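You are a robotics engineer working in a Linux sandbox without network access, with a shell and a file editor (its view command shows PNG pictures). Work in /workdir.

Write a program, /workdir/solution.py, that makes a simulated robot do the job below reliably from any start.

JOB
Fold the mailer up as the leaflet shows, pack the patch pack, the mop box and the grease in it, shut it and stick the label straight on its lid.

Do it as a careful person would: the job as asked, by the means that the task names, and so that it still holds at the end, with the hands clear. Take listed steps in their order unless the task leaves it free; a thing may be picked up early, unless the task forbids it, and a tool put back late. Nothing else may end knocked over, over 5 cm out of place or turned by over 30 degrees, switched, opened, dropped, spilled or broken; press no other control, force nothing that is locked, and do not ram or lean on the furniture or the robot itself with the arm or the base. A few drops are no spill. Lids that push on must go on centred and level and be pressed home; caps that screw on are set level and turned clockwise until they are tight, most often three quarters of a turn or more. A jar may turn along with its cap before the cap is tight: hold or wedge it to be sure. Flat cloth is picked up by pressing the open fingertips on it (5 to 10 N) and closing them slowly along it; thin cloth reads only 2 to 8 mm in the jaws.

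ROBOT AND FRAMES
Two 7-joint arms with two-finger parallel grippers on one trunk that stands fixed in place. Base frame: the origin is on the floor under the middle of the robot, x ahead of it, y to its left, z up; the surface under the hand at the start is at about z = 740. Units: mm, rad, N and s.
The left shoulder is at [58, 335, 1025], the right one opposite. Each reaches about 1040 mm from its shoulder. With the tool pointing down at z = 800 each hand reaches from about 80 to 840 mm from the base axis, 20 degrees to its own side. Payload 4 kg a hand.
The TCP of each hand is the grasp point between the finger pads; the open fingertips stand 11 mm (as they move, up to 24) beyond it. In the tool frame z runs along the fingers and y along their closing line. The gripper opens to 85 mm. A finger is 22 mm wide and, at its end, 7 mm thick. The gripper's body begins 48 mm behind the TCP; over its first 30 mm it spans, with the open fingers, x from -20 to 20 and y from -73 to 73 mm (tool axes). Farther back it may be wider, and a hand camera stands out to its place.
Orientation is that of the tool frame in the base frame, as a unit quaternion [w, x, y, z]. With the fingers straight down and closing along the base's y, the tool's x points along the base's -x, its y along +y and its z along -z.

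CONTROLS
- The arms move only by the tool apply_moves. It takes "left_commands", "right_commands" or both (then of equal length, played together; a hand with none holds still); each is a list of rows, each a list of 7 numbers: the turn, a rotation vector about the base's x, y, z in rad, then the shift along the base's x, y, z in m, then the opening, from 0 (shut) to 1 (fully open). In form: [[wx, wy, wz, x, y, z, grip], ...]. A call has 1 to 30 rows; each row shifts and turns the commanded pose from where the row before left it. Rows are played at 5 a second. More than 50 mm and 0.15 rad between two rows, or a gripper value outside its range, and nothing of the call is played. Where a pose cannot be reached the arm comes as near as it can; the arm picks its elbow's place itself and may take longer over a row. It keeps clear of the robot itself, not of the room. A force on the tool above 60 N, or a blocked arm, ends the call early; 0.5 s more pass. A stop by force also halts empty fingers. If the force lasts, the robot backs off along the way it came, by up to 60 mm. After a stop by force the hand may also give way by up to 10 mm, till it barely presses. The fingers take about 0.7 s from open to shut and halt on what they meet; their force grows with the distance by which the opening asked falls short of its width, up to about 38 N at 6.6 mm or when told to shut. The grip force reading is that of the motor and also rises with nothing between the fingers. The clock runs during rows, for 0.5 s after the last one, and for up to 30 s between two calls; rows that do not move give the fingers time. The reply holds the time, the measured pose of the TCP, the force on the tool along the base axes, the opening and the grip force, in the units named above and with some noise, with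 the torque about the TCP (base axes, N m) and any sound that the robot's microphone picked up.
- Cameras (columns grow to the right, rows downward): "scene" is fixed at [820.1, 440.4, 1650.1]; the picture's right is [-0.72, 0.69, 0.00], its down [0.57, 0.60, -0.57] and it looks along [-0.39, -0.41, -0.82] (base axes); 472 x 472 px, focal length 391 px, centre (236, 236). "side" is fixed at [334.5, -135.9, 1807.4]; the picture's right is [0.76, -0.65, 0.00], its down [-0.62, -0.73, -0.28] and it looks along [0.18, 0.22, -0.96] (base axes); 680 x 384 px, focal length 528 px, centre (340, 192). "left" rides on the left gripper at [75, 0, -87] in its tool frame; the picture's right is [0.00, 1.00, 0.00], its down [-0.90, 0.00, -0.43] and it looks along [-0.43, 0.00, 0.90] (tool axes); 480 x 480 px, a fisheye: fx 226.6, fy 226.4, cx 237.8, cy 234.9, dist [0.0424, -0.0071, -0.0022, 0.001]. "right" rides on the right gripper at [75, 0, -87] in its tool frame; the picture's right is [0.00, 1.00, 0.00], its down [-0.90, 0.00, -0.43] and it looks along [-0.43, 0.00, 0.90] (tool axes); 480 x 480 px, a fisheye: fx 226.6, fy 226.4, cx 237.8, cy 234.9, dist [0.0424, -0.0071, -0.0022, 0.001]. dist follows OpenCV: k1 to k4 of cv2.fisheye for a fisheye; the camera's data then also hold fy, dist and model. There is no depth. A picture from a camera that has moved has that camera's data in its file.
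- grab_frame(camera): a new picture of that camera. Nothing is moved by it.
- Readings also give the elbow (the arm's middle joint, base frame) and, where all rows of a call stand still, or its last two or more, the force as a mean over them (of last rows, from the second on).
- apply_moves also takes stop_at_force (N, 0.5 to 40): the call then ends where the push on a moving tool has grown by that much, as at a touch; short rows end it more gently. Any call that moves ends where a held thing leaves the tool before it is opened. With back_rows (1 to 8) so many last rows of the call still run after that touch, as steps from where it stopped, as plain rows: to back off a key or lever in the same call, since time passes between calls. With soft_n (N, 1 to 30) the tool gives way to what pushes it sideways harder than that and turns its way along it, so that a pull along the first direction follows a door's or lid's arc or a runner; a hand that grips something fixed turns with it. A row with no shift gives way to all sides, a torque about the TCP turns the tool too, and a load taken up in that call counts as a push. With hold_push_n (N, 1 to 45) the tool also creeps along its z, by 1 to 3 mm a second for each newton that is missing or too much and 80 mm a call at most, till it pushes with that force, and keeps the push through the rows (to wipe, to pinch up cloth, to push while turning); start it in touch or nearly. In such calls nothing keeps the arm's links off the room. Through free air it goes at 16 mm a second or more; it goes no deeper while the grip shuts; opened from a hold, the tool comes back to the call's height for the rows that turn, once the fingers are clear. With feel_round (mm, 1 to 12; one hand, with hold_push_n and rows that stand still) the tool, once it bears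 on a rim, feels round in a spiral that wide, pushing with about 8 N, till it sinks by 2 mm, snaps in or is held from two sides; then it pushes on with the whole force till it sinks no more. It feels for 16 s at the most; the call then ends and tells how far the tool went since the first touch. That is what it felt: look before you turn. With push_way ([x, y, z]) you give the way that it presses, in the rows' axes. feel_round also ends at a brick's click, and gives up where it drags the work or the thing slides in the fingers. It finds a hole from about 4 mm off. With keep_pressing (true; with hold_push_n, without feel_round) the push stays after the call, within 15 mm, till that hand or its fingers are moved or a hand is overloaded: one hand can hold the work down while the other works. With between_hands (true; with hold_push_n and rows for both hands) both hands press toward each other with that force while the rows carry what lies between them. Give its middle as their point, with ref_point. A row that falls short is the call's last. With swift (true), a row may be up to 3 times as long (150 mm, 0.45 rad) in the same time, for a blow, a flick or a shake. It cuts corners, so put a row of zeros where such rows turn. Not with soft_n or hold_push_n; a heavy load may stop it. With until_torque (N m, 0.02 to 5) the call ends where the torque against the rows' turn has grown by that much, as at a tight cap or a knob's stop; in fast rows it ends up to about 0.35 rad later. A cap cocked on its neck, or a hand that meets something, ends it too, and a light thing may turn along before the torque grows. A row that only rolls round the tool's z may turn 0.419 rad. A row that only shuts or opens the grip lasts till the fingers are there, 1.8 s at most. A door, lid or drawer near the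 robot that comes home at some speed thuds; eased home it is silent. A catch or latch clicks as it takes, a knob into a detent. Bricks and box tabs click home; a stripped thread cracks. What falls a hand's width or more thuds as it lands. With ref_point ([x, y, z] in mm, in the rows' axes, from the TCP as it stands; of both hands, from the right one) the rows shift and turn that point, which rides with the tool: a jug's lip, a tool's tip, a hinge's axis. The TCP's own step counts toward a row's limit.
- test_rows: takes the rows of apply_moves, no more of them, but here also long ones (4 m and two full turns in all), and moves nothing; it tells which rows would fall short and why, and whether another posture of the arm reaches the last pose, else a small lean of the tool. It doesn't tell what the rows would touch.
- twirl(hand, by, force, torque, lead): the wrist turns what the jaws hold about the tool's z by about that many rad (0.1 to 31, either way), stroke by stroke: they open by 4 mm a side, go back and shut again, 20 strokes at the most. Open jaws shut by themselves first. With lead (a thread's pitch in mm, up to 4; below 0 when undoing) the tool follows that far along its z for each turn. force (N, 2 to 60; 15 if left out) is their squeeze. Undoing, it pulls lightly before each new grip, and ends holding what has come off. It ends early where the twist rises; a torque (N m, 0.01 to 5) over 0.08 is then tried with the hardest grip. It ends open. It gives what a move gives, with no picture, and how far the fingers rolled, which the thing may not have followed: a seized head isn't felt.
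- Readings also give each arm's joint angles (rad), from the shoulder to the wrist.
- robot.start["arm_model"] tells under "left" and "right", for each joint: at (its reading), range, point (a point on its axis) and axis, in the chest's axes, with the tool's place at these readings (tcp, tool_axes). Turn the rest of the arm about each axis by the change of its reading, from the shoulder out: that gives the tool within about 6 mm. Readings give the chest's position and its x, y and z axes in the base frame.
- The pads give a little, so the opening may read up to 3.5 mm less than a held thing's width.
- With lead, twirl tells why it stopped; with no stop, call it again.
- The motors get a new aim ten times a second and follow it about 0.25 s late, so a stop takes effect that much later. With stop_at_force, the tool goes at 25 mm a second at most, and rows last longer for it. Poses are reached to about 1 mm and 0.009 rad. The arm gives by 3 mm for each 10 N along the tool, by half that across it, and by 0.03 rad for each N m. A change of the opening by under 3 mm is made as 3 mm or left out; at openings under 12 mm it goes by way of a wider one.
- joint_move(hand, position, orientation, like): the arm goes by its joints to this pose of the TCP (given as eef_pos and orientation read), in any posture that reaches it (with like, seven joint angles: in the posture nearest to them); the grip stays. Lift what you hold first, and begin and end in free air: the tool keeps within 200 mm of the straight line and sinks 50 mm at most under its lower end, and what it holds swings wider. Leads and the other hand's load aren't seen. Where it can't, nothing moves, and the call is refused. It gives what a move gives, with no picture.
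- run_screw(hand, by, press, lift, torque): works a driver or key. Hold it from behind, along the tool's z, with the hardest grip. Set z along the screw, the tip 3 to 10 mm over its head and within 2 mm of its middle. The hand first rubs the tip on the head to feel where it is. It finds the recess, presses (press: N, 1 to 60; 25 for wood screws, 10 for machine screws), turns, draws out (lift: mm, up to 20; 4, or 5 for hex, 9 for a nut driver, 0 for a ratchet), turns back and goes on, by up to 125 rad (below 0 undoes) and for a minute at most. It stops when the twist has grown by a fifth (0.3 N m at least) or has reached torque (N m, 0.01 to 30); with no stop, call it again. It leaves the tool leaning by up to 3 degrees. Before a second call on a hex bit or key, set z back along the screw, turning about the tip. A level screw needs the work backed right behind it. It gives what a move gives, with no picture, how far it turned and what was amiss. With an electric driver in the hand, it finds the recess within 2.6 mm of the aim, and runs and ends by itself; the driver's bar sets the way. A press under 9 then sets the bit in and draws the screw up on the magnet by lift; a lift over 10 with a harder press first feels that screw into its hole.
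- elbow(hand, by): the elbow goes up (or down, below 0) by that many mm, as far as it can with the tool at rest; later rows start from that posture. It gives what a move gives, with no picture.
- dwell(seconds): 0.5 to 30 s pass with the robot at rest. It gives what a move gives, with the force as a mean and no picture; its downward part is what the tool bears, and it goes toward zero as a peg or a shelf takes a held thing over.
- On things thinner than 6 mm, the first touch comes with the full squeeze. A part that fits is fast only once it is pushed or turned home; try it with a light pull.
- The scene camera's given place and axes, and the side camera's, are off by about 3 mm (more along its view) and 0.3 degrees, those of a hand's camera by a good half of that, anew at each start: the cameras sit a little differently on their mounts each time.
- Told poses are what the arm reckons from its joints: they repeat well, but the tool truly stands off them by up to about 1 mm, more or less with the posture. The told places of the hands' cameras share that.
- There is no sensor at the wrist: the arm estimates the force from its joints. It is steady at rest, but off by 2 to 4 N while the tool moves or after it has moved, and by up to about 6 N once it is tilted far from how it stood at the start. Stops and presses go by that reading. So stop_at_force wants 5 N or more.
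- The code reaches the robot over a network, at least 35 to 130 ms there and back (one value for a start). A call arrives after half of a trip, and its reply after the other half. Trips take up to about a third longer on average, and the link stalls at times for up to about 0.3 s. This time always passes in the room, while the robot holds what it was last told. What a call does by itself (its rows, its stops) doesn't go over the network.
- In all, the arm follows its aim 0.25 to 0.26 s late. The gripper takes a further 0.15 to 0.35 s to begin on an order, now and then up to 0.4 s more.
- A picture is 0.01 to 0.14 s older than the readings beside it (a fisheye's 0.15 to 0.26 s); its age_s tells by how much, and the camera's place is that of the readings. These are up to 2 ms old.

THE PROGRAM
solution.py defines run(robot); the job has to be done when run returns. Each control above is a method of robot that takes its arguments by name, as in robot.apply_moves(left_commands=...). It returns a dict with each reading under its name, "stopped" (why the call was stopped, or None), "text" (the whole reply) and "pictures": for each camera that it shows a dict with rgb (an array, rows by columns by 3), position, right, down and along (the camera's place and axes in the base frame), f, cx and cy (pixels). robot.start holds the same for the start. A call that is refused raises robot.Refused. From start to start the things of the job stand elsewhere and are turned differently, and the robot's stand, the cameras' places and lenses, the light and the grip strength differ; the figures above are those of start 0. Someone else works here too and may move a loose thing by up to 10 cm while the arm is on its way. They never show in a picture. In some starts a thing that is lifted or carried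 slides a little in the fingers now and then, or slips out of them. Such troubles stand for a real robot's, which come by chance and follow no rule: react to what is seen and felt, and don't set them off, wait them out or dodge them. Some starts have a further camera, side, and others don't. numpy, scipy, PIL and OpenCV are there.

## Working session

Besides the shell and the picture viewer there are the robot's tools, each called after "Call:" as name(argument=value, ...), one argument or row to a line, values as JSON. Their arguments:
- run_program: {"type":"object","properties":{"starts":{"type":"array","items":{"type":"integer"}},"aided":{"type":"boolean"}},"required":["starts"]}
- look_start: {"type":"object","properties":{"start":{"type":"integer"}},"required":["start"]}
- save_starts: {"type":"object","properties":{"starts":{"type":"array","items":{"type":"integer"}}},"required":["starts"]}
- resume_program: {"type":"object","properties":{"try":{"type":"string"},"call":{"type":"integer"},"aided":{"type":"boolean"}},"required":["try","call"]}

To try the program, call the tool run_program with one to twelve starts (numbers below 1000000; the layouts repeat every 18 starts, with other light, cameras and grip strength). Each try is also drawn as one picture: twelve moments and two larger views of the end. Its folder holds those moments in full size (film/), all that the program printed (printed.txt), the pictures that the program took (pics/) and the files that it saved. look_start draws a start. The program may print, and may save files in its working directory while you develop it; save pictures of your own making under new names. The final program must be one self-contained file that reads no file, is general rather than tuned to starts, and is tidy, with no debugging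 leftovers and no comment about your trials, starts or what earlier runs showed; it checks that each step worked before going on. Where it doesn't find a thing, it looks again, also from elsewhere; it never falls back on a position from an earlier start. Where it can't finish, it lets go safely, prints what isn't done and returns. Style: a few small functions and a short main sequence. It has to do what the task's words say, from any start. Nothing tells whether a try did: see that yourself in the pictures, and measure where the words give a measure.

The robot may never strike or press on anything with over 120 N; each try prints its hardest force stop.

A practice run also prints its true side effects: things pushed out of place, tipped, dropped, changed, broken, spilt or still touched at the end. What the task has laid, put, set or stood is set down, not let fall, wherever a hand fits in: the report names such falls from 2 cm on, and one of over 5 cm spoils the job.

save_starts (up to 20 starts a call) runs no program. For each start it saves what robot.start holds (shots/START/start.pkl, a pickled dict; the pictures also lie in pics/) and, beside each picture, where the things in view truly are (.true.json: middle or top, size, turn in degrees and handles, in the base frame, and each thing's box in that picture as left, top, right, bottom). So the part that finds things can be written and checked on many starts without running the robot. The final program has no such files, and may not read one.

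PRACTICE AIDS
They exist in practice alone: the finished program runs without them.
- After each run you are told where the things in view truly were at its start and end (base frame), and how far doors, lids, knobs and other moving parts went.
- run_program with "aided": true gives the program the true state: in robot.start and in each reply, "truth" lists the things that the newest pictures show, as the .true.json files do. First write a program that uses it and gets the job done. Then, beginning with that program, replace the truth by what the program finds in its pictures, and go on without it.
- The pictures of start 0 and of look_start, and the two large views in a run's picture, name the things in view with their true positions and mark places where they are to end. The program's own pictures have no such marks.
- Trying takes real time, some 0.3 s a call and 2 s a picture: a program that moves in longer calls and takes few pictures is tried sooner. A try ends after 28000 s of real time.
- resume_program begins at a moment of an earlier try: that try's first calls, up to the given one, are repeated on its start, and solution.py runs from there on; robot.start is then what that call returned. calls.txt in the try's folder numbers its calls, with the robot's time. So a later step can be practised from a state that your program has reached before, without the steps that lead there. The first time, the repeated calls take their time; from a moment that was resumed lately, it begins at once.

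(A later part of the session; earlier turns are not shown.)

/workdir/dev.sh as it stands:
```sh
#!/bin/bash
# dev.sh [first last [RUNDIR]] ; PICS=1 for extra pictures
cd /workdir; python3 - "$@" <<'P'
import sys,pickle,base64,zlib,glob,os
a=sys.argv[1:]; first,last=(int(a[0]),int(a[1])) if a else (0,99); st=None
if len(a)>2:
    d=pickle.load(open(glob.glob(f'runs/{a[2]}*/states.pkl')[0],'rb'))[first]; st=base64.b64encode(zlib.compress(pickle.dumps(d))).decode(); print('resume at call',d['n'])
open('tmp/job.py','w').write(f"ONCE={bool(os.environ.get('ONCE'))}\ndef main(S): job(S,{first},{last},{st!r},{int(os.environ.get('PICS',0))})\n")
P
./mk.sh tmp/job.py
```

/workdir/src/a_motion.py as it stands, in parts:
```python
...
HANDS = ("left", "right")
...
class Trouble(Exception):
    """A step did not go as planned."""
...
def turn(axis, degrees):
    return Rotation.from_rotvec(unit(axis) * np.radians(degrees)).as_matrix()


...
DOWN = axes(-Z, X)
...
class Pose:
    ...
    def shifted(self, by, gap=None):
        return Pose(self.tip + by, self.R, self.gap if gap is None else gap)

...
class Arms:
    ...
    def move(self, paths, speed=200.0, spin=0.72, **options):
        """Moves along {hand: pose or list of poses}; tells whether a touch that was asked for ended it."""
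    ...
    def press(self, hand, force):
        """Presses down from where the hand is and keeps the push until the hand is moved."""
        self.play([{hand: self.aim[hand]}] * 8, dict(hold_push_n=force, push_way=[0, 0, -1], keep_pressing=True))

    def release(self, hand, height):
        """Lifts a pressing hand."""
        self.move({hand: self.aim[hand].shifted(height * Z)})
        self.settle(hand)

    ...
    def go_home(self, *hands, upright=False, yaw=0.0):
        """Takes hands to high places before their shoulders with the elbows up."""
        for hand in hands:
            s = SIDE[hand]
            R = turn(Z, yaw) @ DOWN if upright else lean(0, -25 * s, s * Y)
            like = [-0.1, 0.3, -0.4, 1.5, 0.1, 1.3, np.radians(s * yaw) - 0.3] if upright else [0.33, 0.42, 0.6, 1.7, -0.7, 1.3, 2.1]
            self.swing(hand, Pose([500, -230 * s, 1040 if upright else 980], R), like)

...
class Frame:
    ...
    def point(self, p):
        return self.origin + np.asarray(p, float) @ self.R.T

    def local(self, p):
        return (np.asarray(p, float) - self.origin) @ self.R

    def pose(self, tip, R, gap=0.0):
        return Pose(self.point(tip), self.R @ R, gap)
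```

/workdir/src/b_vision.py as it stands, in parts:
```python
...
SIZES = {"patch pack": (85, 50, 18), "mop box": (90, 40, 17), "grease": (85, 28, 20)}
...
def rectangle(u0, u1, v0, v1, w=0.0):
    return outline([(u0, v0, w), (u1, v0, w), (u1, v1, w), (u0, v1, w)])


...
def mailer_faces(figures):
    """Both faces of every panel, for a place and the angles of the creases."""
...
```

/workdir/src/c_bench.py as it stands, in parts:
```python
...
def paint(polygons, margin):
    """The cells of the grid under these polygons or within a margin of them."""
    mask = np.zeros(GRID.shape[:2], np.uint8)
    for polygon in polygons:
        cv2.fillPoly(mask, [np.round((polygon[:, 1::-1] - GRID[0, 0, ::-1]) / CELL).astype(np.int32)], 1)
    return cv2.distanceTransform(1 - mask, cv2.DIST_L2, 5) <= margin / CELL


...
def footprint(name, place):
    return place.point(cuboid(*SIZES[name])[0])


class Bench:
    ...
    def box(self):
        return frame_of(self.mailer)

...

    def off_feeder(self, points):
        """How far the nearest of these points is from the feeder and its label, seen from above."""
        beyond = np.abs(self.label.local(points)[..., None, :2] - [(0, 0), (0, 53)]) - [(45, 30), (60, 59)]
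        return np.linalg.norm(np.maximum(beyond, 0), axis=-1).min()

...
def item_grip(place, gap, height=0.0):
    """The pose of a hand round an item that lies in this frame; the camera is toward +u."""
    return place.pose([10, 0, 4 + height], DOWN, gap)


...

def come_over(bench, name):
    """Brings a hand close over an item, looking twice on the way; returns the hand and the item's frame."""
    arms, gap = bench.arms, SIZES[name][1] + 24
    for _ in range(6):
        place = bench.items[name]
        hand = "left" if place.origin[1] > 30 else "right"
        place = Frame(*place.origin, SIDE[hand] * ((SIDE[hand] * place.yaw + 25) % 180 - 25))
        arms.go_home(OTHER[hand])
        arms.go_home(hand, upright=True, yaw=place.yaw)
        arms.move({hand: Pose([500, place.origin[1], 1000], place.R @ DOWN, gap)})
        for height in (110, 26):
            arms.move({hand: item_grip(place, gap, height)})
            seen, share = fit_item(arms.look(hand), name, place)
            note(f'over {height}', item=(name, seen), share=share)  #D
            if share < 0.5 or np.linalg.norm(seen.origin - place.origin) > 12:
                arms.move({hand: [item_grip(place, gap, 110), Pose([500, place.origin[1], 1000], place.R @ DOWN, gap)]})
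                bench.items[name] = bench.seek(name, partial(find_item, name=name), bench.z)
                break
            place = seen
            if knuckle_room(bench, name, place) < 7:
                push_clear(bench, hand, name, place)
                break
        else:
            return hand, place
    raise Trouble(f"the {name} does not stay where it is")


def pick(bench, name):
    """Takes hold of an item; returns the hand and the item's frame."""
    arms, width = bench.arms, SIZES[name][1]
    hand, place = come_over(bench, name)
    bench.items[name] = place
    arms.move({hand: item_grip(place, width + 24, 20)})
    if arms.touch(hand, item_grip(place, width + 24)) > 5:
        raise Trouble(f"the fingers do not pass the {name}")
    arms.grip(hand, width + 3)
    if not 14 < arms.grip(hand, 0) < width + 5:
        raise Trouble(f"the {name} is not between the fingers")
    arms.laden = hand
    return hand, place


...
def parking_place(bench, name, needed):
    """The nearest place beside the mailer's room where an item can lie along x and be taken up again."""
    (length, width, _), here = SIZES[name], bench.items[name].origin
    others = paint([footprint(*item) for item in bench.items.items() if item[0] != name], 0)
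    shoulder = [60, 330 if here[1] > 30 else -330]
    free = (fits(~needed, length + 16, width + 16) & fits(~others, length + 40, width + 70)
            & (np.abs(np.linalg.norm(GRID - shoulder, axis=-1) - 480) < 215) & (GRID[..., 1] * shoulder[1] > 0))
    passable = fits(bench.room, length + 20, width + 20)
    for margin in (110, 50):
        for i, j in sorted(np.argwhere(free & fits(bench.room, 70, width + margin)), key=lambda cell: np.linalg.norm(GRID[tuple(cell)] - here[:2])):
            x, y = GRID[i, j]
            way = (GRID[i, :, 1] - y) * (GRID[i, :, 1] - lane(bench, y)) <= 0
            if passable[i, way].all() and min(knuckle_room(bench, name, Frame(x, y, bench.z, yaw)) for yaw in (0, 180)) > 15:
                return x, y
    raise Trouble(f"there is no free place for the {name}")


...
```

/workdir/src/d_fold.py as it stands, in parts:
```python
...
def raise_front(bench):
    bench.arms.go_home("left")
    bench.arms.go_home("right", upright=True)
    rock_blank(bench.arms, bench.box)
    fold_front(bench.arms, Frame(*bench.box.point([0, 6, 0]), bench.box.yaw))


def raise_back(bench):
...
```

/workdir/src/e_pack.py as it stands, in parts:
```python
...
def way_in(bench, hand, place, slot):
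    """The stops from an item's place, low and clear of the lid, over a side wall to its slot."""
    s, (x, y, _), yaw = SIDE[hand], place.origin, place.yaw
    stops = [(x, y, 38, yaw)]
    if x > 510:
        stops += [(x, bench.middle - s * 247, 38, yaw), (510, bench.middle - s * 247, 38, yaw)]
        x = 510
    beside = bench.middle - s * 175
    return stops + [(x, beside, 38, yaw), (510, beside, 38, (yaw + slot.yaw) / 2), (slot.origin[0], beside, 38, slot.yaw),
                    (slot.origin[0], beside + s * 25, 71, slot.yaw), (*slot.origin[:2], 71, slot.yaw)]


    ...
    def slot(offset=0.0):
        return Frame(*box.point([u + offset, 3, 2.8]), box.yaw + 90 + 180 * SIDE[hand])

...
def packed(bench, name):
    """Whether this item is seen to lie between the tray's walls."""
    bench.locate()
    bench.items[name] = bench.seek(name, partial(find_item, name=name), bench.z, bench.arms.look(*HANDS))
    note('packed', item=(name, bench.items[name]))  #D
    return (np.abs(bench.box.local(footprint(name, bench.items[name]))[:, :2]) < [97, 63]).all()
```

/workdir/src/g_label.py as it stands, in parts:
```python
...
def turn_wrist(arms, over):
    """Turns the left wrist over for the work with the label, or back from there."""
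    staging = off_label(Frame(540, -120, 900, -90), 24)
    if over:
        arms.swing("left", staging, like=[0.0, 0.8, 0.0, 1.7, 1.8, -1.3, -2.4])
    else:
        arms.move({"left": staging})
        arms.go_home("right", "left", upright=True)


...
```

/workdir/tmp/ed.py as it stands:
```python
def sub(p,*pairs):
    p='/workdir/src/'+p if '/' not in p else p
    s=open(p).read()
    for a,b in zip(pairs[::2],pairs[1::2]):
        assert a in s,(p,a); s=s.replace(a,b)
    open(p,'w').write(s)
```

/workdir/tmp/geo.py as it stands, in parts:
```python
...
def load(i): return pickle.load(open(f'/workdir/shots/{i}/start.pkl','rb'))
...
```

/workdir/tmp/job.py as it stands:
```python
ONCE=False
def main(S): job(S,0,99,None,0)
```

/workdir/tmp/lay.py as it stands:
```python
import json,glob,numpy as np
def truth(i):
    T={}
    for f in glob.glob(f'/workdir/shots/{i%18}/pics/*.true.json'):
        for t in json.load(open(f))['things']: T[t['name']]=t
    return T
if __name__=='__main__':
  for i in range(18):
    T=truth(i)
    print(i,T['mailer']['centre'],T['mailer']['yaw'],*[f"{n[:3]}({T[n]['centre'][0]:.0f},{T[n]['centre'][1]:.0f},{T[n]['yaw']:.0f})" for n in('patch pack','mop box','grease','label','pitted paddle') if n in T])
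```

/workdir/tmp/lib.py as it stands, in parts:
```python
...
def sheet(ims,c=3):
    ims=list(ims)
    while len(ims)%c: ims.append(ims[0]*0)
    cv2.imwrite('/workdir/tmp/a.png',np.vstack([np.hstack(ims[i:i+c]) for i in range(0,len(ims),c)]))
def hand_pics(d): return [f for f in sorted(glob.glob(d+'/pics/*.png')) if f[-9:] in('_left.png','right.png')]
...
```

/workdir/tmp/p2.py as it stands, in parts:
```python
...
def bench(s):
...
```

```bash
cd /workdir; python3 tmp/s.py 059
```

```text
059_start48 |0 o. o... |1. |2. |3. |4. |5 r cc. |6 r cc. |7 o sd(3,1,0). p |8 o sd(3,1,0). p |9 o sd(3,-0,0). p |10. |11. |12. |13. felt9.3 |14 |15 !!Interrupted: it found no way there; nothing moved. q1.00 label (545,-4) -90 true(-0.0,-1.7,0.3) -0 t2
059_start49 |0 o.. |1. |2. |3. |4. |5 r cc. |6 cc r. |7 o sd(-1,1,0). p |8 o sd(1,1,0). p(1.7,8.5,11.1)-0 |9 o o sd(-1,0,0). p |10. |11. |12. |13. felt9.1 |14 |15. q0.99 label (545,-25) -90 true(-1.1,-1.4,0.5) 0 t2
059_start50 |0 o. o.. |1. |2. |3. |4. |5 r cc. |6 r cc. |7 o sd(1,-0,0). p |8 o o !!Interrupted: the fingers do not pass the mop box. p o !!Interrupted: the fingers do not pass the mop box. p o !!Interrupted: the fingers do not pass the mop box. p o !!Interrupted: the fingers do not pass the mop box. p o !!Interrupted: the fingers do not pass the mop box. p !!FAILED it was not seen to work
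059_start51 |0 o. o. o.. |1. |2. |3. |4. |5 r cc r. |6 r cc. |7 o sd(-1,-1,0). p |8 o sd(0,1,0). p |9 o sd(1,1,0). p |10. |11. |12. |13. felt8.7 |14 |15. q1.00 label (546,27) -88 true(-0.5,-0.7,0.4) -0 t2
059_start52 |0 o.. |1. |2. |3. |4. |5 r cc. |6 r cc. |7 o sd(4,0,0). p |8 o sd(2,0,0). p(-0.4,9.4,11.3)-2 |9 o sd(2,-1,0). p |10. |11. |12. |13. felt9.2 |14 |15. q1.00 label (545,-24) -90 true(-1.3,-0.3,0.7) -0 t2
059_start53 |0 o.. |1 [q0.98 M(-0.7,4.7,20.1) -0 t18] |2. |3. |4. |5 r cc. |6 r cc. |7 o sd(2,-0,0). p |8 o sd(2,0,0). p |9 o sd(0,-0,0). p |10. |11. |12. |13. felt9.1 |14 |15. q1.00 label (547,40) -90 true(-0.2,-0.7,0.5) -0 t2
```

```bash
cd /workdir; head -1 runs/059_start50/notes.txt; sed -n '/=== 0/,/=== 1/p;/=== 8/,$p' runs/059_start50/notes.txt | grep -v -e locate -e notches -e slid | cut -c1-200 | head -24; ls runs/059_start50/pics | tail -8; echo; sed -n '/=== 15/,$p' runs/059_start48/notes.txt | cut -c1-160; tail -22 runs/059_start48/calls.txt | head -12
```

```text
z 739.5 goal (470,0,739) label (614,-339,815) -93
=== 0 lay the blank ready from call 13 t=43
[19] over 110: q0.97 patch pack (557,221) -3 true(1.9,-1.0,9.5) 0 t0 |l (-332,62,114) d(-0,0,0) f(-1,0,1) g74.4
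[22] over 26: q0.97 patch pack (557,221) -3 true(2.5,-0.6,9.5) 0 t0 |l (-331,62,30) d(0,0,0) f(-2,-0,0) g74.4
[38] arranged?: (485,-106) -93.5  || M(1.7,2.4,1.5) 0 t0 | 
[44] over 110: q0.96 mop box (704,84) -22 true(2.9,-0.6,8.5) 1 t0 |l (-199,217,114) d(-0,-0,0) f(-2,0,3) g64.0
[47] over 26: q0.96 mop box (704,83) -22 true(2.6,-0.3,8.5) 1 t0 |l (-200,216,30) d(-0,-0,0) f(-1,2,-0) g64.0
[63] arranged?: (485,-106) -93.5  || M(1.8,2.3,1.5) 0 t0 | 
[72] arranged?: (468,0) -91.0  || M(1.2,2.9,2.5) 0 t0 | 
=== 1 raise the front wall from call 72 t=153
=== 8 pack the mop box from call 262 t=582
[267] over 110: q0.97 mop box (636,265) 1 true(2.5,-1.4,8.5) -1 t0 |l (-266,93,114) d(-0,0,-0) f(-0,0,0) g64.0
[270] over 26: q0.97 mop box (578,295) -1 true(2.2,-2.1,8.5) -0 t0 |l (-266,92,30) d(0,0,0) f(-0,1,1) g64.0
[283] over 110: q0.97 mop box (578,295) -1 true(2.1,-2.1,8.5) -0 t0 |l (-296,32,114) d(-0,-0,-0) f(-2,-0,-0) g64.0
[286] over 26: q0.97 mop box (578,295) -1 true(2.3,-1.7,8.5) 0 t0 |l (-295,33,30) d(0,-0,0) f(-0,1,1) g64.0
   [288] stopped in row 4 (left hand): touch
Interrupted: the fingers do not pass the mop box
[298] packed: mop box (580,295) -0 true(-0.2,-2.2,8.5) -1 t0
[303] over 110: q0.95 mop box (577,295) -2 true(2.9,-1.8,8.5) 1 t0 |l (-296,35,114) d(-1,-0,-0) f(-1,-1,2) g64.0
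[306] over 26: q0.96 mop box (577,295) -2 true(2.8,-1.7,8.5) 1 t0 |l (-295,32,30) d(-0,-0,0) f(-1,2,1) g64.0
   [308] stopped in row 4 (left hand): touch
Interrupted: the fingers do not pass the mop box
[318] packed: mop box (579,295) -1 true(0.8,-2.1,8.5) -0 t0
[323] over 110: q0.97 mop box (577,295) -1 true(2.8,-1.9,8.5) 0 t0 |l (-296,34,114) d(-1,-0,0) f(0,1,3) g64.0
[326] over 26: q0.96 mop box (577,295) -2 true(2.9,-1.8,8.5) 1 t0 |l (-295,32,30) d(-0,-1,-0) f(-2,-1,2) g64.0
421_left.json
421_left.png
422_right.json
422_right.png
424_left.json
424_left.png
425_right.json
425_right.png

=== 15 stick the label on from call 422 t=894
[427] in hand {'u': np.float64(-22.0625), 'v': np.float64(-22.4375), 'turn': np.float64(14.625), 'sag': np.float64(2.75)}: q0.99 label (545,-4) -90 true(10.4,-1
[429] lowered: label (545,-4) -90  |l (6,-23,71) d(0,-0,-0) f(-2,1,2) g0.4 |r (137,-0,128) d(-0,-0,-1) f(0,0,1) g36.8
[437] free: label (545,-4) -90  |l (-131,-23,208) d(-1,-0,0) f(-2,-1,2) g8.0 |r (57,0,70) d(0,0,0) f(-1,-0,0) g29.5
Interrupted: it found no way there; nothing moved
[472] locate: q0.98 (547,24) -89.9 F=88 B=93 lid=90 tuck=90 lFE=90 lBE=90 lO=90 lT=93 lI=86 lW=92 rFE=90 rBE=90 rO=90 rT=93 rI=86 rW=92 || M(1.7,-1.0,0.9) -0 t0
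[476] labelled: q1.00 label (545,-4) -90 true(-0.0,-1.7,0.3) -0 t2 |r (136,0,128) d(-1,0,-0) f(2,-2,1) g36.4
456 942.8 s apply_moves
457 945.0 s apply_moves
458 945.7 s apply_moves
459 947.0 s apply_moves
460 949.2 s apply_moves
461 949.9 s apply_moves
462 952.7 s apply_moves
463 954.0 s apply_moves
464 955.8 s joint_move
465 957.6 s apply_moves
466 958.6 s dwell
467 960.2 s apply_moves
```

```bash
cd /workdir/tmp && python3 - <<'P'
from lib import *
d='/workdir/runs/059_start50/'
print([f[-14:] for f in hand_pics(d) if 270<=int(f.split('/')[-1][:3])<=299])
fs=[f for f in hand_pics(d) if int(f.split('/')[-1][:3]) in(283,286)]
ims=[cv2.imread(f) for f in fs]+[cv2.resize(cv2.imread(sorted(glob.glob(d+'film/*.png'))[-1]),(480,480))]
sheet(ims,3)
L={n:r for n,name,r in pickle.load(open(d+'log.pkl','rb')) if name!='grab_frame'}
for n in(287,288): print(L[n]['left_eef_pos'],L[n]['left_force'],L[n]['left_wrist_torque'],L[n]['left_opening'])
d='/workdir/runs/059_start48/'; L={n:r for n,name,r in pickle.load(open(d+'log.pkl','rb')) if name!='grab_frame'}
for n in(463,464,465): print(n,[(L[n][h+'_eef_pos'],L[n][h+'_joint angles']) for h in HANDS])
P
```

```text
['/270_right.png', 's/275_left.png', 's/278_left.png']
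[586.9, 294.2, 781.3] [0.9, 2.1, 1.0] [-0.3, -0.03, 0.06] 64.0
[587.6, 293.4, 771.7] [0.8, 1.5, 2.8] [-0.44, 0.14, -0.02] 64.0
463 [([452.5, 35.9, 978.6], [0.363, 0.578, 0.433, 2.3, 1.363, -1.382, -1.84]), ([544.4, -208.1, 951.9], [-0.079, 0.532, -0.302, 1.508, -0.066, 1.082, -0.148])]
464 [([452.3, 36.3, 978.6], [0.361, 0.578, 0.433, 2.3, 1.365, -1.384, -1.84]), ([499.5, -229.6, 1064.3], [0.03, 0.356, -0.284, 1.377, 0.101, 1.421, -0.314])]
465 [([452.8, 35.4, 978.6], [0.363, 0.579, 0.431, 2.299, 1.363, -1.382, -1.841]), ([499.9, -229.6, 1063.7], [0.03, 0.36, -0.284, 1.375, 0.101, 1.422, -0.314])]
```

View /workdir/tmp/a.png

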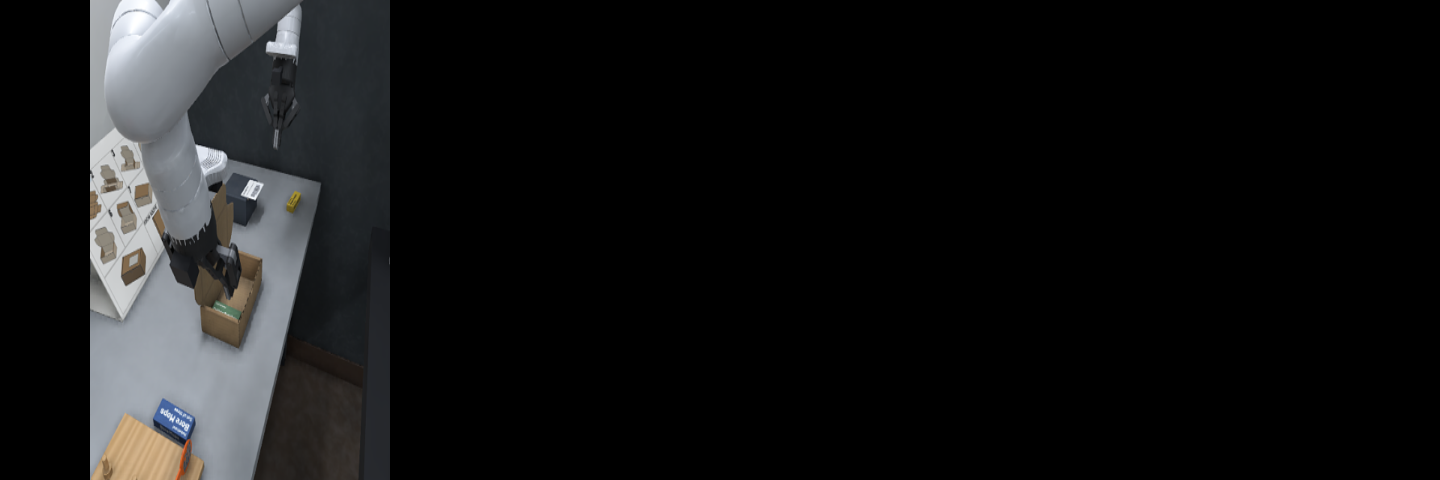

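```bash
cd /workdir/tmp && python3 - <<'P'
from lib import *
d='/workdir/runs/059_start50/'
P=hand_pics(d); print([f.split('/')[-1] for f in P if 255<=int(f.split('/')[-1][:3])<=300])
fs=[f for f in P if int(f.split('/')[-1][:3]) in(275,278)]
sheet([cv2.imread(f) for f in fs]+[cv2.imread([f for f in P if f.endswith('left.png') and int(f.split('/')[-1][:3])<275][-1])],3)
P
```

```text
['269_left.png', '270_right.png', '275_left.png', '278_left.png', '300_left.png']
```

View /workdir/tmp/a.png

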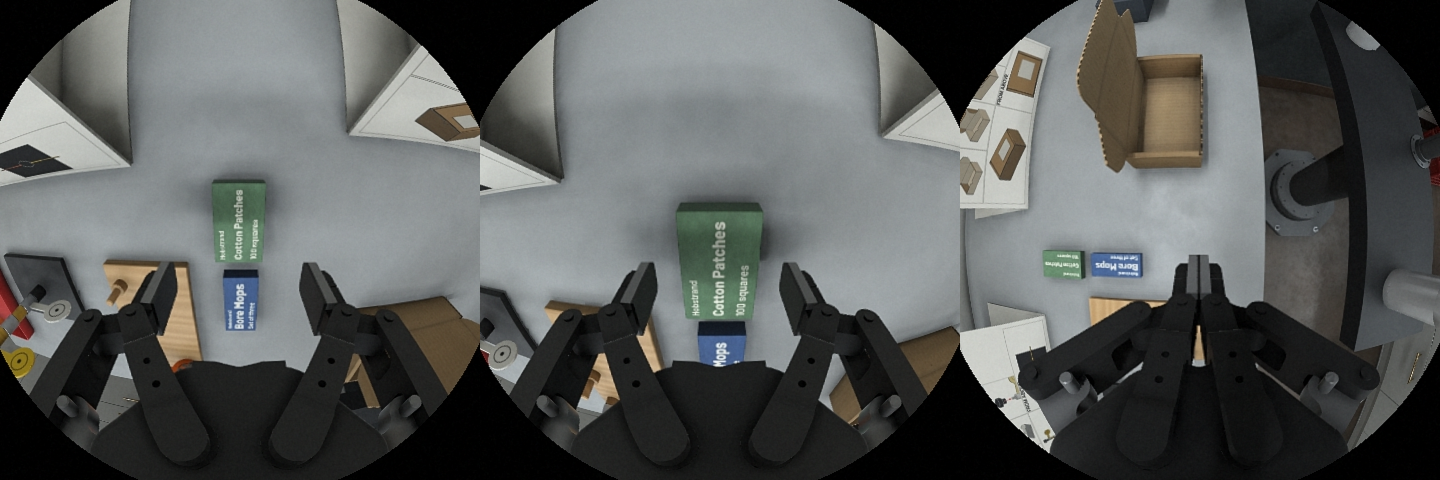

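```bash
cd /workdir && python3 - <<'P'
import sys; sys.path.insert(0,'tmp')
from ed import sub
sub('c_bench.py','''def come_over(bench, name):''','''def draw_clear(bench, hand, name, place):
    """Draws an item by its top toward where the table leaves the fingers most room."""
    arms, (_, width, height) = bench.arms, SIZES[name]
    taken = paint(bench.others(name) + mailer_faces(bench.mailer), 0)
    room = ndimage.distance_transform_edt(bench.room & ~taken)
    span = place.point(rectangle(-5, 25, -width / 2 - 20, width / 2 + 20))
    shift = max((turn(Z, way) @ (35 * X) for way in range(0, 360, 30)), key=lambda by: room[paint([span + by], 0)].mean())
    arms.move({hand: [item_grip(place, gap, height + 15) for gap in (width + 24, 0)] + [place.pose((height + 5) * Z, DOWN)]}, speed=60)
    arms.press(hand, 10)
    arms.move({hand: arms.aim[hand].shifted(shift)}, speed=40)
    arms.release(hand, 110)


def come_over(bench, name):''','''        raise Trouble(f"the fingers do not pass the {name}")''','''        draw_clear(bench, hand, name, place)
        raise Trouble(f"the fingers did not pass the {name}")''',
'''    others = paint([footprint(*item) for item in bench.items.items() if item[0] != name], 0)
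''','''    others = paint(bench.others(name), 0)
''','''    def off_feeder(self, points):''','''    def others(self, name):
        return [footprint(other, place) for other, place in self.items.items() if other != name]

    def off_feeder(self, points):''')
sub('e_pack.py','''(*slot.origin[:2], 71, slot.yaw)]''','''(*slot.origin[:2], 71, slot.yaw), (*slot.origin[:2], 32, slot.yaw)]''',
'''    return (np.abs(bench.box.local(footprint(name, bench.items[name]))[:, :2]) < [97, 63]).all()''','''    return (np.abs(bench.box.local(bench.items[name].origin)[:2]) < [80, 30]).all()''')
sub('g_label.py','''        arms.go_home("right", "left", upright=True)
''','''        arms.go_home("right", upright=True)
        with suppress(Trouble):
            arms.go_home("left", upright=True)
        arms.go_home("left")
''')
P
PICS=1 ./dev.sh 8 9 059_start50
```

```text
resume at call 262
```

Call:
resume_program(
  try="059_start50",
  call=262,
  aided=true,
)

```text
start 50: the program ran to its end; ended at 752 s after 99 calls; force stops 0; side effects: none; picture: runs/060_start50/film.png
truly, at the start (base frame, mm): mailer middle [487.0, -108.0, 741.0], turned -93.0 degrees; patch pack middle [559.0, 220.0, 749.0], turned -3.0 degrees; mailer inside top [491.0, -108.0, 743.0], turned -93.0 degrees; mop box middle [706.0, 82.0, 748.0], turned -21.0 degrees; grease middle [472.0, -456.0, 750.0], turned -100.0 degrees; label middle [614.0, -341.0, 816.0], turned -93.0 degrees; mailer left inner wall middle [499.0, 84.0, 741.0], turned to 0.0 degrees (shut 90.0, open 0.0); mailer left wall top middle [497.0, 52.0, 741.0], turned to 0.0 degrees (shut 90.0, open 0.0); mailer right inner wall middle [476.0, -299.0, 741.0], turned to 0.0 degrees (shut 90.0, open 0.0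); mailer left outer wall middle [495.0, 20.0, 741.0], turned to -0.0 degrees (shut 90.0, open 0.0); mailer right wall top middle [478.0, -267.0, 741.0], turned to 0.0 degrees (shut 90.0, open 0.0); mailer left back ear middle [578.0, 7.0, 741.0], turned to 0.0 degrees (shut 90.0, open 0.0); label feeder middle [667.0, -343.0, 777.0], turned -93.0 degrees; mailer right outer wall middle [480.0, -235.0, 741.0], turned to -0.0 degrees (shut 90.0, open 0.0); mailer left front ear middle [410.0, 17.0, 741.0], turned to -0.0 degrees (shut 90.0, open 0.0); mailer right back ear middle [564.0, -232.0, 741.0], turned to 0.0 degrees (shut 90.0, open 0.0)
truly, at the end (base frame, mm): mailer middle [553.0, -1.0, 741.0], turned -90.0 degrees; patch pack middle [558.0, 51.0, 752.0], turned 178.0 degrees; mailer inside top [557.0, -1.0, 743.0], turned -90.0 degrees; mop box middle [556.0, -57.0, 751.0], turned -180.0 degrees; grease middle [558.0, -6.0, 753.0], turned 0.0 degrees; label middle [614.0, -341.0, 816.0], turned -93.0 degrees; mailer left lid wing middle [607.0, 106.0, 855.0], turned to 9.9 degrees (shut 90.0, open 0.0); mailer right lid wing middle [610.0, -110.0, 855.0], turned to 0.1 degrees (shut 90.0, open 0.0); mailer right wall top middle [553.0, -97.0, 799.0], turned to 92.2 degrees (shut 90.0, open 0.0); mailer left wall top middle [554.0, 94.0, 799.0], turned to 91.4 degrees (shut 90.0, open 0.0); pitted paddle middle [515.0, 375.0, 778.0], turned -90.0 degrees; mailer tuck flap middle [611.0, -2.0, 935.0], turned to 0.1 degrees (shut 90.0, open 0.0); mailer right front ear middle [521.0, -97.0, 769.0], turned to 89.5 degrees (shut 90.0, open 0.0); mailer left front ear middle [522.0, 94.0, 769.0], turned to 89.5 degrees (shut 90.0, open 0.0); mailer right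 outer wall middle [553.0, -100.0, 771.0], turned to 89.5 degrees (shut 90.0, open 0.0); mailer left outer wall middle [554.0, 97.0, 771.0], turned to 89.5 degrees (shut 90.0, open 0.0)
truly, parts that move: mailer left inner wall turns from 90 (shut) to 0 (open) degrees: 0 at the start, 0 to 110.3 on the way, 87.8 at the end; mailer left wall top turns from 90 (shut) to 0 (open) degrees: 0 at the start, 0 to 92.9 on the way, 91.4 at the end; mailer right inner wall turns from 90 (shut) to 0 (open) degrees: 0 at the start, 0 to 109.3 on the way, 87.1 at the end; mailer left outer wall turns from 90 (shut) to 0 (open) degrees: -0 at the start, -0 to 90.5 on the way, 89.5 at the end; mailer right wall top turns from 90 (shut) to 0 (open) degrees: 0 at the start, -0.4 to 99.4 on the way, 92.2 at the end; mailer left back ear turns from 90 (shut) to 0 (open) degrees: 0 at the start, -25.7 to 148 on the way, 89.5 at the end; mailer right outer wall turns from 90 (shut) to 0 (open) degrees: -0 at the start, -0 to 90.5 on the way, 89.5 at the end; mailer left front ear turns from 90 (shut) to 0 (open) degrees: -0 at the start, -0.6 to 155 on the way, 89.5 at the end
Interrupted: the fingers did not pass the mop box
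ALL DONE
```

```bash
cd /workdir && grep -v locate runs/060*/notes.txt | cut -c1-150
```

```text
=== 8 pack the mop box from call 262 t=582
[267] over 110: q0.96 mop box (637,265) 0 true(1.5,-1.5,8.5) -0 t0 |l (-266,93,115) d(-0,-0,1) f(-1,0,1) g64.0
[270] over 26: q0.97 mop box (578,295) -1 true(1.8,-2.1,8.5) -0 t0 |l (-267,92,31) d(-1,-0,1) f(-1,0,-1) g64.0
[283] over 110: q0.97 mop box (578,295) -1 true(2.5,-1.9,8.5) 0 t0 |l (-295,34,114) d(0,0,0) f(-1,2,0) g64.0
[286] over 26: q0.97 mop box (578,295) -1 true(2.3,-1.9,8.5) 0 t0 |l (-296,33,31) d(-1,0,1) f(-0,1,-2) g64.0
   [288] stopped in row 4 (left hand): touch
Interrupted: the fingers did not pass the mop box
[302] packed: mop box (581,261) -2 true(-0.0,-0.8,8.5) 1 t0
[307] over 110: q0.96 mop box (578,261) -1 true(2.9,-1.2,8.5) 0 t0 |l (-261,36,115) d(0,0,1) f(-1,0,-1) g64.8
[310] over 26: q0.97 mop box (579,261) -1 true(2.5,-1.2,8.5) 0 t0 |l (-262,33,30) d(-0,0,-0) f(-0,2,1) g64.8
   [319] stopped in row 6 (left hand): touch
[321] set down: mop box (558,-29) -180 true(2.0,0.1,8.7) 0 t0 |l (28,-7,8) d(-0,0,0) f(-3,1,1) g46.4
[334] packed: mop box (556,-59) -0 true(0.2,2.1,11.5) 0 t0
=== 9 pack the grease from call 334 t=710
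[339] over 110: q0.98 grease (471,-456) 80 true(0.4,-0.6,10.5) -0 t0 |r (443,-84,114) d(-1,-0,0) f(-1,1,-0) g52.4
[342] over 26: q0.99 grease (471,-456) 80 true(0.4,-0.6,10.5) -0 t0 |r (446,-81,31) d(0,1,1) f(0,1,1) g52.8
[352] set down: grease (558,-6) 180 true(-0.0,0.1,10.7) 0 t0 |r (5,-7,7) d(0,0,1) f(-0,0,1) g34.8
[361] packed: grease (559,-3) 1 true(-0.8,-3.3,13.5) -1 t0
```

```bash
cd /workdir && wc -l src/*.py && cat mk.sh dev.sh && cat src/a_motion.py
```

```text
  244 src/a_motion.py
  271 src/b_vision.py
  285 src/c_bench.py
  273 src/d_fold.py
   67 src/dev.py
   45 src/e_pack.py
  100 src/f_shut.py
  135 src/g_label.py
   83 src/h_main.py
 1503 total
#!/bin/bash
cd /workdir; cat src/[a-z]_*.py src/dev.py "$1" > solution.py; python3 -m py_compile solution.py
#!/bin/bash
# dev.sh [first last [RUNDIR]] ; PICS=1 for extra pictures
cd /workdir; python3 - "$@" <<'P'
import sys,pickle,base64,zlib,glob,os
a=sys.argv[1:]; first,last=(int(a[0]),int(a[1])) if a else (0,99); st=None
if len(a)>2:
    d=pickle.load(open(glob.glob(f'runs/{a[2]}*/states.pkl')[0],'rb'))[first]; st=base64.b64encode(zlib.compress(pickle.dumps(d))).decode(); print('resume at call',d['n'])
open('tmp/job.py','w').write(f"ONCE={bool(os.environ.get('ONCE'))}\ndef main(S): job(S,{first},{last},{st!r},{int(os.environ.get('PICS',0))})\n")
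P
./mk.sh tmp/job.py
import itertools
import re
from contextlib import contextmanager, suppress
from functools import partial

import cv2
import numpy as np
from scipy import ndimage
from scipy.spatial.transform import Rotation

HANDS = ("left", "right")
SIDE = {"left": -1, "right": 1}
OTHER = {"left": "right", "right": "left"}
X, Y, Z = np.eye(3)


class Trouble(Exception):
    """A step did not go as planned."""


def unit(v):
    v = np.asarray(v, float)
    return v / np.linalg.norm(v)


def turn(axis, degrees):
    return Rotation.from_rotvec(unit(axis) * np.radians(degrees)).as_matrix()


def axes(fingers, camera):
    """Tool axes with the fingers along one direction and the camera toward another."""
    z = unit(fingers)
    x = unit(np.asarray(camera, float) - z * np.dot(camera, z))
    return np.column_stack([x, np.cross(z, x), z])


def lean(u, v, camera):
    """Tool axes with the fingers down and the hand leaning by these degrees toward +x and +y."""
    return axes(-np.array([np.tan(np.radians(u)), np.tan(np.radians(v)), 1]), camera)


DOWN = axes(-Z, X)


def polar(degrees):
    return np.cos(np.radians(degrees)), np.sin(np.radians(degrees))


def sweep(first, last, step=8):
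    return np.linspace(first, last, int(abs(last - first) // step) + 2)


def reach(gap):
    """How far the fingertips stand beyond the TCP at this opening."""
    return np.sqrt(57.5 ** 2 - (gap / 2 - 5.6) ** 2) - 33.2


class Pose:
    """A hand's place: the point between its fingertips, its axes and its opening."""

    def __init__(self, tip, R, gap=0.0):
        self.tip, self.R, self.gap = np.array(tip, float), np.array(R, float), float(gap)

    @property
    def tcp(self):
        return self.tip - self.R[:, 2] * reach(self.gap)

    def shifted(self, by, gap=None):
        return Pose(self.tip + by, self.R, self.gap if gap is None else gap)

    def toward(self, other, share):
        spin = Rotation.from_matrix(other.R @ self.R.T).as_rotvec()
        return Pose(self.tip + share * (other.tip - self.tip),
                    Rotation.from_rotvec(share * spin).as_matrix() @ self.R,
                    self.gap + share * (other.gap - self.gap))


def angle_between(a, b):
    return np.linalg.norm(Rotation.from_matrix(a @ b.T).as_rotvec())


class Arms:
    """Plays paths of poses and keeps track of what each hand was last told."""

    def __init__(self, robot):
        self.robot, self.reading = robot, robot.start
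        self.aim = {hand: self.measured(hand) for hand in HANDS}
        self.camera_shift = {hand: np.zeros(3) for hand in HANDS}
        self.laden, self.clicks = None, 0

    def call(self, control, **arguments):
        try:
            self.reading = getattr(self.robot, control)(**arguments)
        except self.robot.Refused as refusal:
            raise Trouble(str(refusal)) from refusal
        self.clicks += (self.reading.get("heard") or "").count("click")

    def measured(self, hand):
        w, x, y, z = self.reading[hand + "_orientation"]
        R = Rotation.from_quat([x, y, z, w]).as_matrix()
        gap = float(np.clip(self.reading[hand + "_opening"], 0, 85))
        return Pose(self.reading[hand + "_eef_pos"] + R[:, 2] * reach(gap), R, gap)

    def force(self, hand):
        return np.array(self.reading[hand + "_force"])

    def steps(self, paths, speed, spin):
        """Cuts the hands' paths, leg by leg together, into rows of one fifth of a second."""
        last = {hand: self.aim[hand] for hand in paths}
        rows = []
        for leg in range(max(map(len, paths.values()))):
            goal = {hand: path[min(leg, len(path) - 1)] for hand, path in paths.items()}
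            count = max(max(np.linalg.norm(goal[h].tip - last[h].tip) / (speed / 5),
                            np.linalg.norm(goal[h].tcp - last[h].tcp) / 45,
                            angle_between(goal[h].R, last[h].R) / min(0.145, spin / 5),
                            abs(goal[h].gap - last[h].gap) / 22) for h in paths)
            count = max(1, int(np.ceil(count - 1e-6)))
            rows += [{h: last[h].toward(goal[h], (i + 1) / count) for h in paths} for i in range(count)]
            last = goal
        return rows

    def play(self, rows, options):
        """Plays up to thirty rows in one call; returns why it ended early, or None."""
        commands = {}
        for hand in rows[0]:
            chain = [self.aim[hand]] + [row[hand] for row in rows]
            commands[hand + "_commands"] = [
                [*Rotation.from_matrix(b.R @ a.R.T).as_rotvec().tolist(),
                 *((b.tcp - a.tcp) / 1000).tolist(), float(np.clip(b.gap / 85, 0, 1))]
                for a, b in zip(chain, chain[1:])]
        self.call("apply_moves", **commands, **options)
        short = re.search("out of reach.*", self.reading["text"])
        stopped = self.reading["stopped"] or (short and short.group())
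        for hand in rows[0]:
            self.aim[hand] = self.nearest([self.aim[hand]] + [row[hand] for row in rows], hand) if stopped else rows[-1][hand]
        if stopped and "row's line" not in stopped:
            for hand in HANDS:
                self.settle(hand)
        return stopped

    def move(self, paths, speed=200.0, spin=0.72, **options):
        """Moves along {hand: pose or list of poses}; tells whether a touch that was asked for ended it."""
        rows = self.steps({hand: [path] if isinstance(path, Pose) else path for hand, path in paths.items()}, speed, spin)
        while rows:
            stopped = self.play(rows[:30], options)
            if not stopped:
                rows = rows[30:]
            elif "row's line" in stopped:
                return True
            elif "left the tool" in stopped and not self.laden:
                done = int(re.search(r"in row (\d+)", stopped).group(1))
                rows = self.steps({hand: [row[hand] for row in rows[done - 1:]] for hand in paths}, 1.05 * speed, 1.05 * spin)
            else:
                raise Trouble(stopped)
        return False

    def settle(self, hand):
        """Takes a hand's place anew from the readings."""
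        now = self.measured(hand)
        self.aim[hand] = Pose(now.tip, now.R, self.aim[hand].gap)

    def nearest(self, chain, hand):
        """The pose on an interrupted path at which the hand came to rest."""
        now = self.measured(hand)
        fine = [a.toward(b, s) for a, b in zip(chain, chain[1:]) for s in np.linspace(0, 1, 41)]
        return min(fine, key=lambda p: np.linalg.norm(p.tcp - now.tcp) + 60 * angle_between(p.R, now.R))

    def touch(self, hand, pose):
        """Moves slowly toward a pose until the hand meets something; returns how far short of it that was."""
        self.move({hand: pose}, speed=25, stop_at_force=7)
        return np.linalg.norm(self.measured(hand).tip - pose.tip)

    def grip(self, hand, gap):
        """Opens or shuts the fingers where they are; returns the opening that they came to."""
        self.move({hand: [self.aim[hand].shifted(0, gap)] * 4})
        self.wait()
        return self.reading[hand + "_opening"]

    def press(self, hand, force):
        """Presses down from where the hand is and keeps the push until the hand is moved."""
        self.play([{hand: self.aim[hand]}] * 8, dict(hold_push_n=force, push_way=[0, 0, -1], keep_pressing=True))

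    def release(self, hand, height):
        """Lifts a pressing hand."""
        self.move({hand: self.aim[hand].shifted(height * Z)})
        self.settle(hand)

    def swing(self, hand, pose, like):
        """Takes a hand to a pose by its joints, in the posture nearest to these joint angles."""
        now = self.aim[hand]
        if np.allclose(pose.tip, now.tip, atol=1) and angle_between(pose.R, now.R) < 0.02:
            return
        pose = pose.shifted(0, now.gap)
        x, y, z, w = Rotation.from_matrix(pose.R).as_quat()
        self.call("joint_move", hand=hand, position=pose.tcp.tolist(), orientation=[w, x, y, z], like=like)
        if self.reading["stopped"]:
            self.settle(hand)
            raise Trouble(self.reading["stopped"])
        self.aim[hand] = pose

    def go_home(self, *hands, upright=False, yaw=0.0):
        """Takes hands to high places before their shoulders with the elbows up."""
        for hand in hands:
            s = SIDE[hand]
            R = turn(Z, yaw) @ DOWN if upright else lean(0, -25 * s, s * Y)
            like = [-0.1, 0.3, -0.4, 1.5, 0.1, 1.3, np.radians(s * yaw) - 0.3] if upright else [0.33, 0.42, 0.6, 1.7, -0.7, 1.3, 2.1]
            self.swing(hand, Pose([500, -230 * s, 1040 if upright else 980], R), like)

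    def wait(self, seconds=0.5):
        self.call("dwell", seconds=seconds)

    def look(self, *hands):
        """The views of these hands' cameras, once they are at rest."""
        self.wait()
        return [View(self.robot.grab_frame(camera=hand)["pictures"][hand], self.camera_shift[hand]) for hand in hands]

    def let_go(self):
        """Sets down what is carried, opens the fingers a little and lifts both hands clear."""
        hand, self.laden = self.laden, None
        if hand and self.measured(hand).gap > 10:
            self.touch(hand, self.aim[hand].shifted(-80 * Z))
        for hand in HANDS:
            self.settle(hand)
            if self.aim[hand].tip[2] < 975:
                self.grip(hand, min(85, self.measured(hand).gap + 10))
                back = self.aim[hand].shifted(-50 * self.aim[hand].R[:, 2])
                self.move({hand: [back, back.shifted(max(0, 900 - back.tip[2]) * Z)]}, speed=80)


class Frame:
    """The mailer's frame: u to its right, v toward its lid, w up from the table."""

    def __init__(self, x, y, z, yaw):
        self.origin, self.yaw = np.array([x, y, z], float), float(yaw)
        self.R = turn(Z, yaw)

    def point(self, p):
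        return self.origin + np.asarray(p, float) @ self.R.T

    def local(self, p):
        return (np.asarray(p, float) - self.origin) @ self.R

    def pose(self, tip, R, gap=0.0):
        return Pose(self.point(tip), self.R @ R, gap)
```

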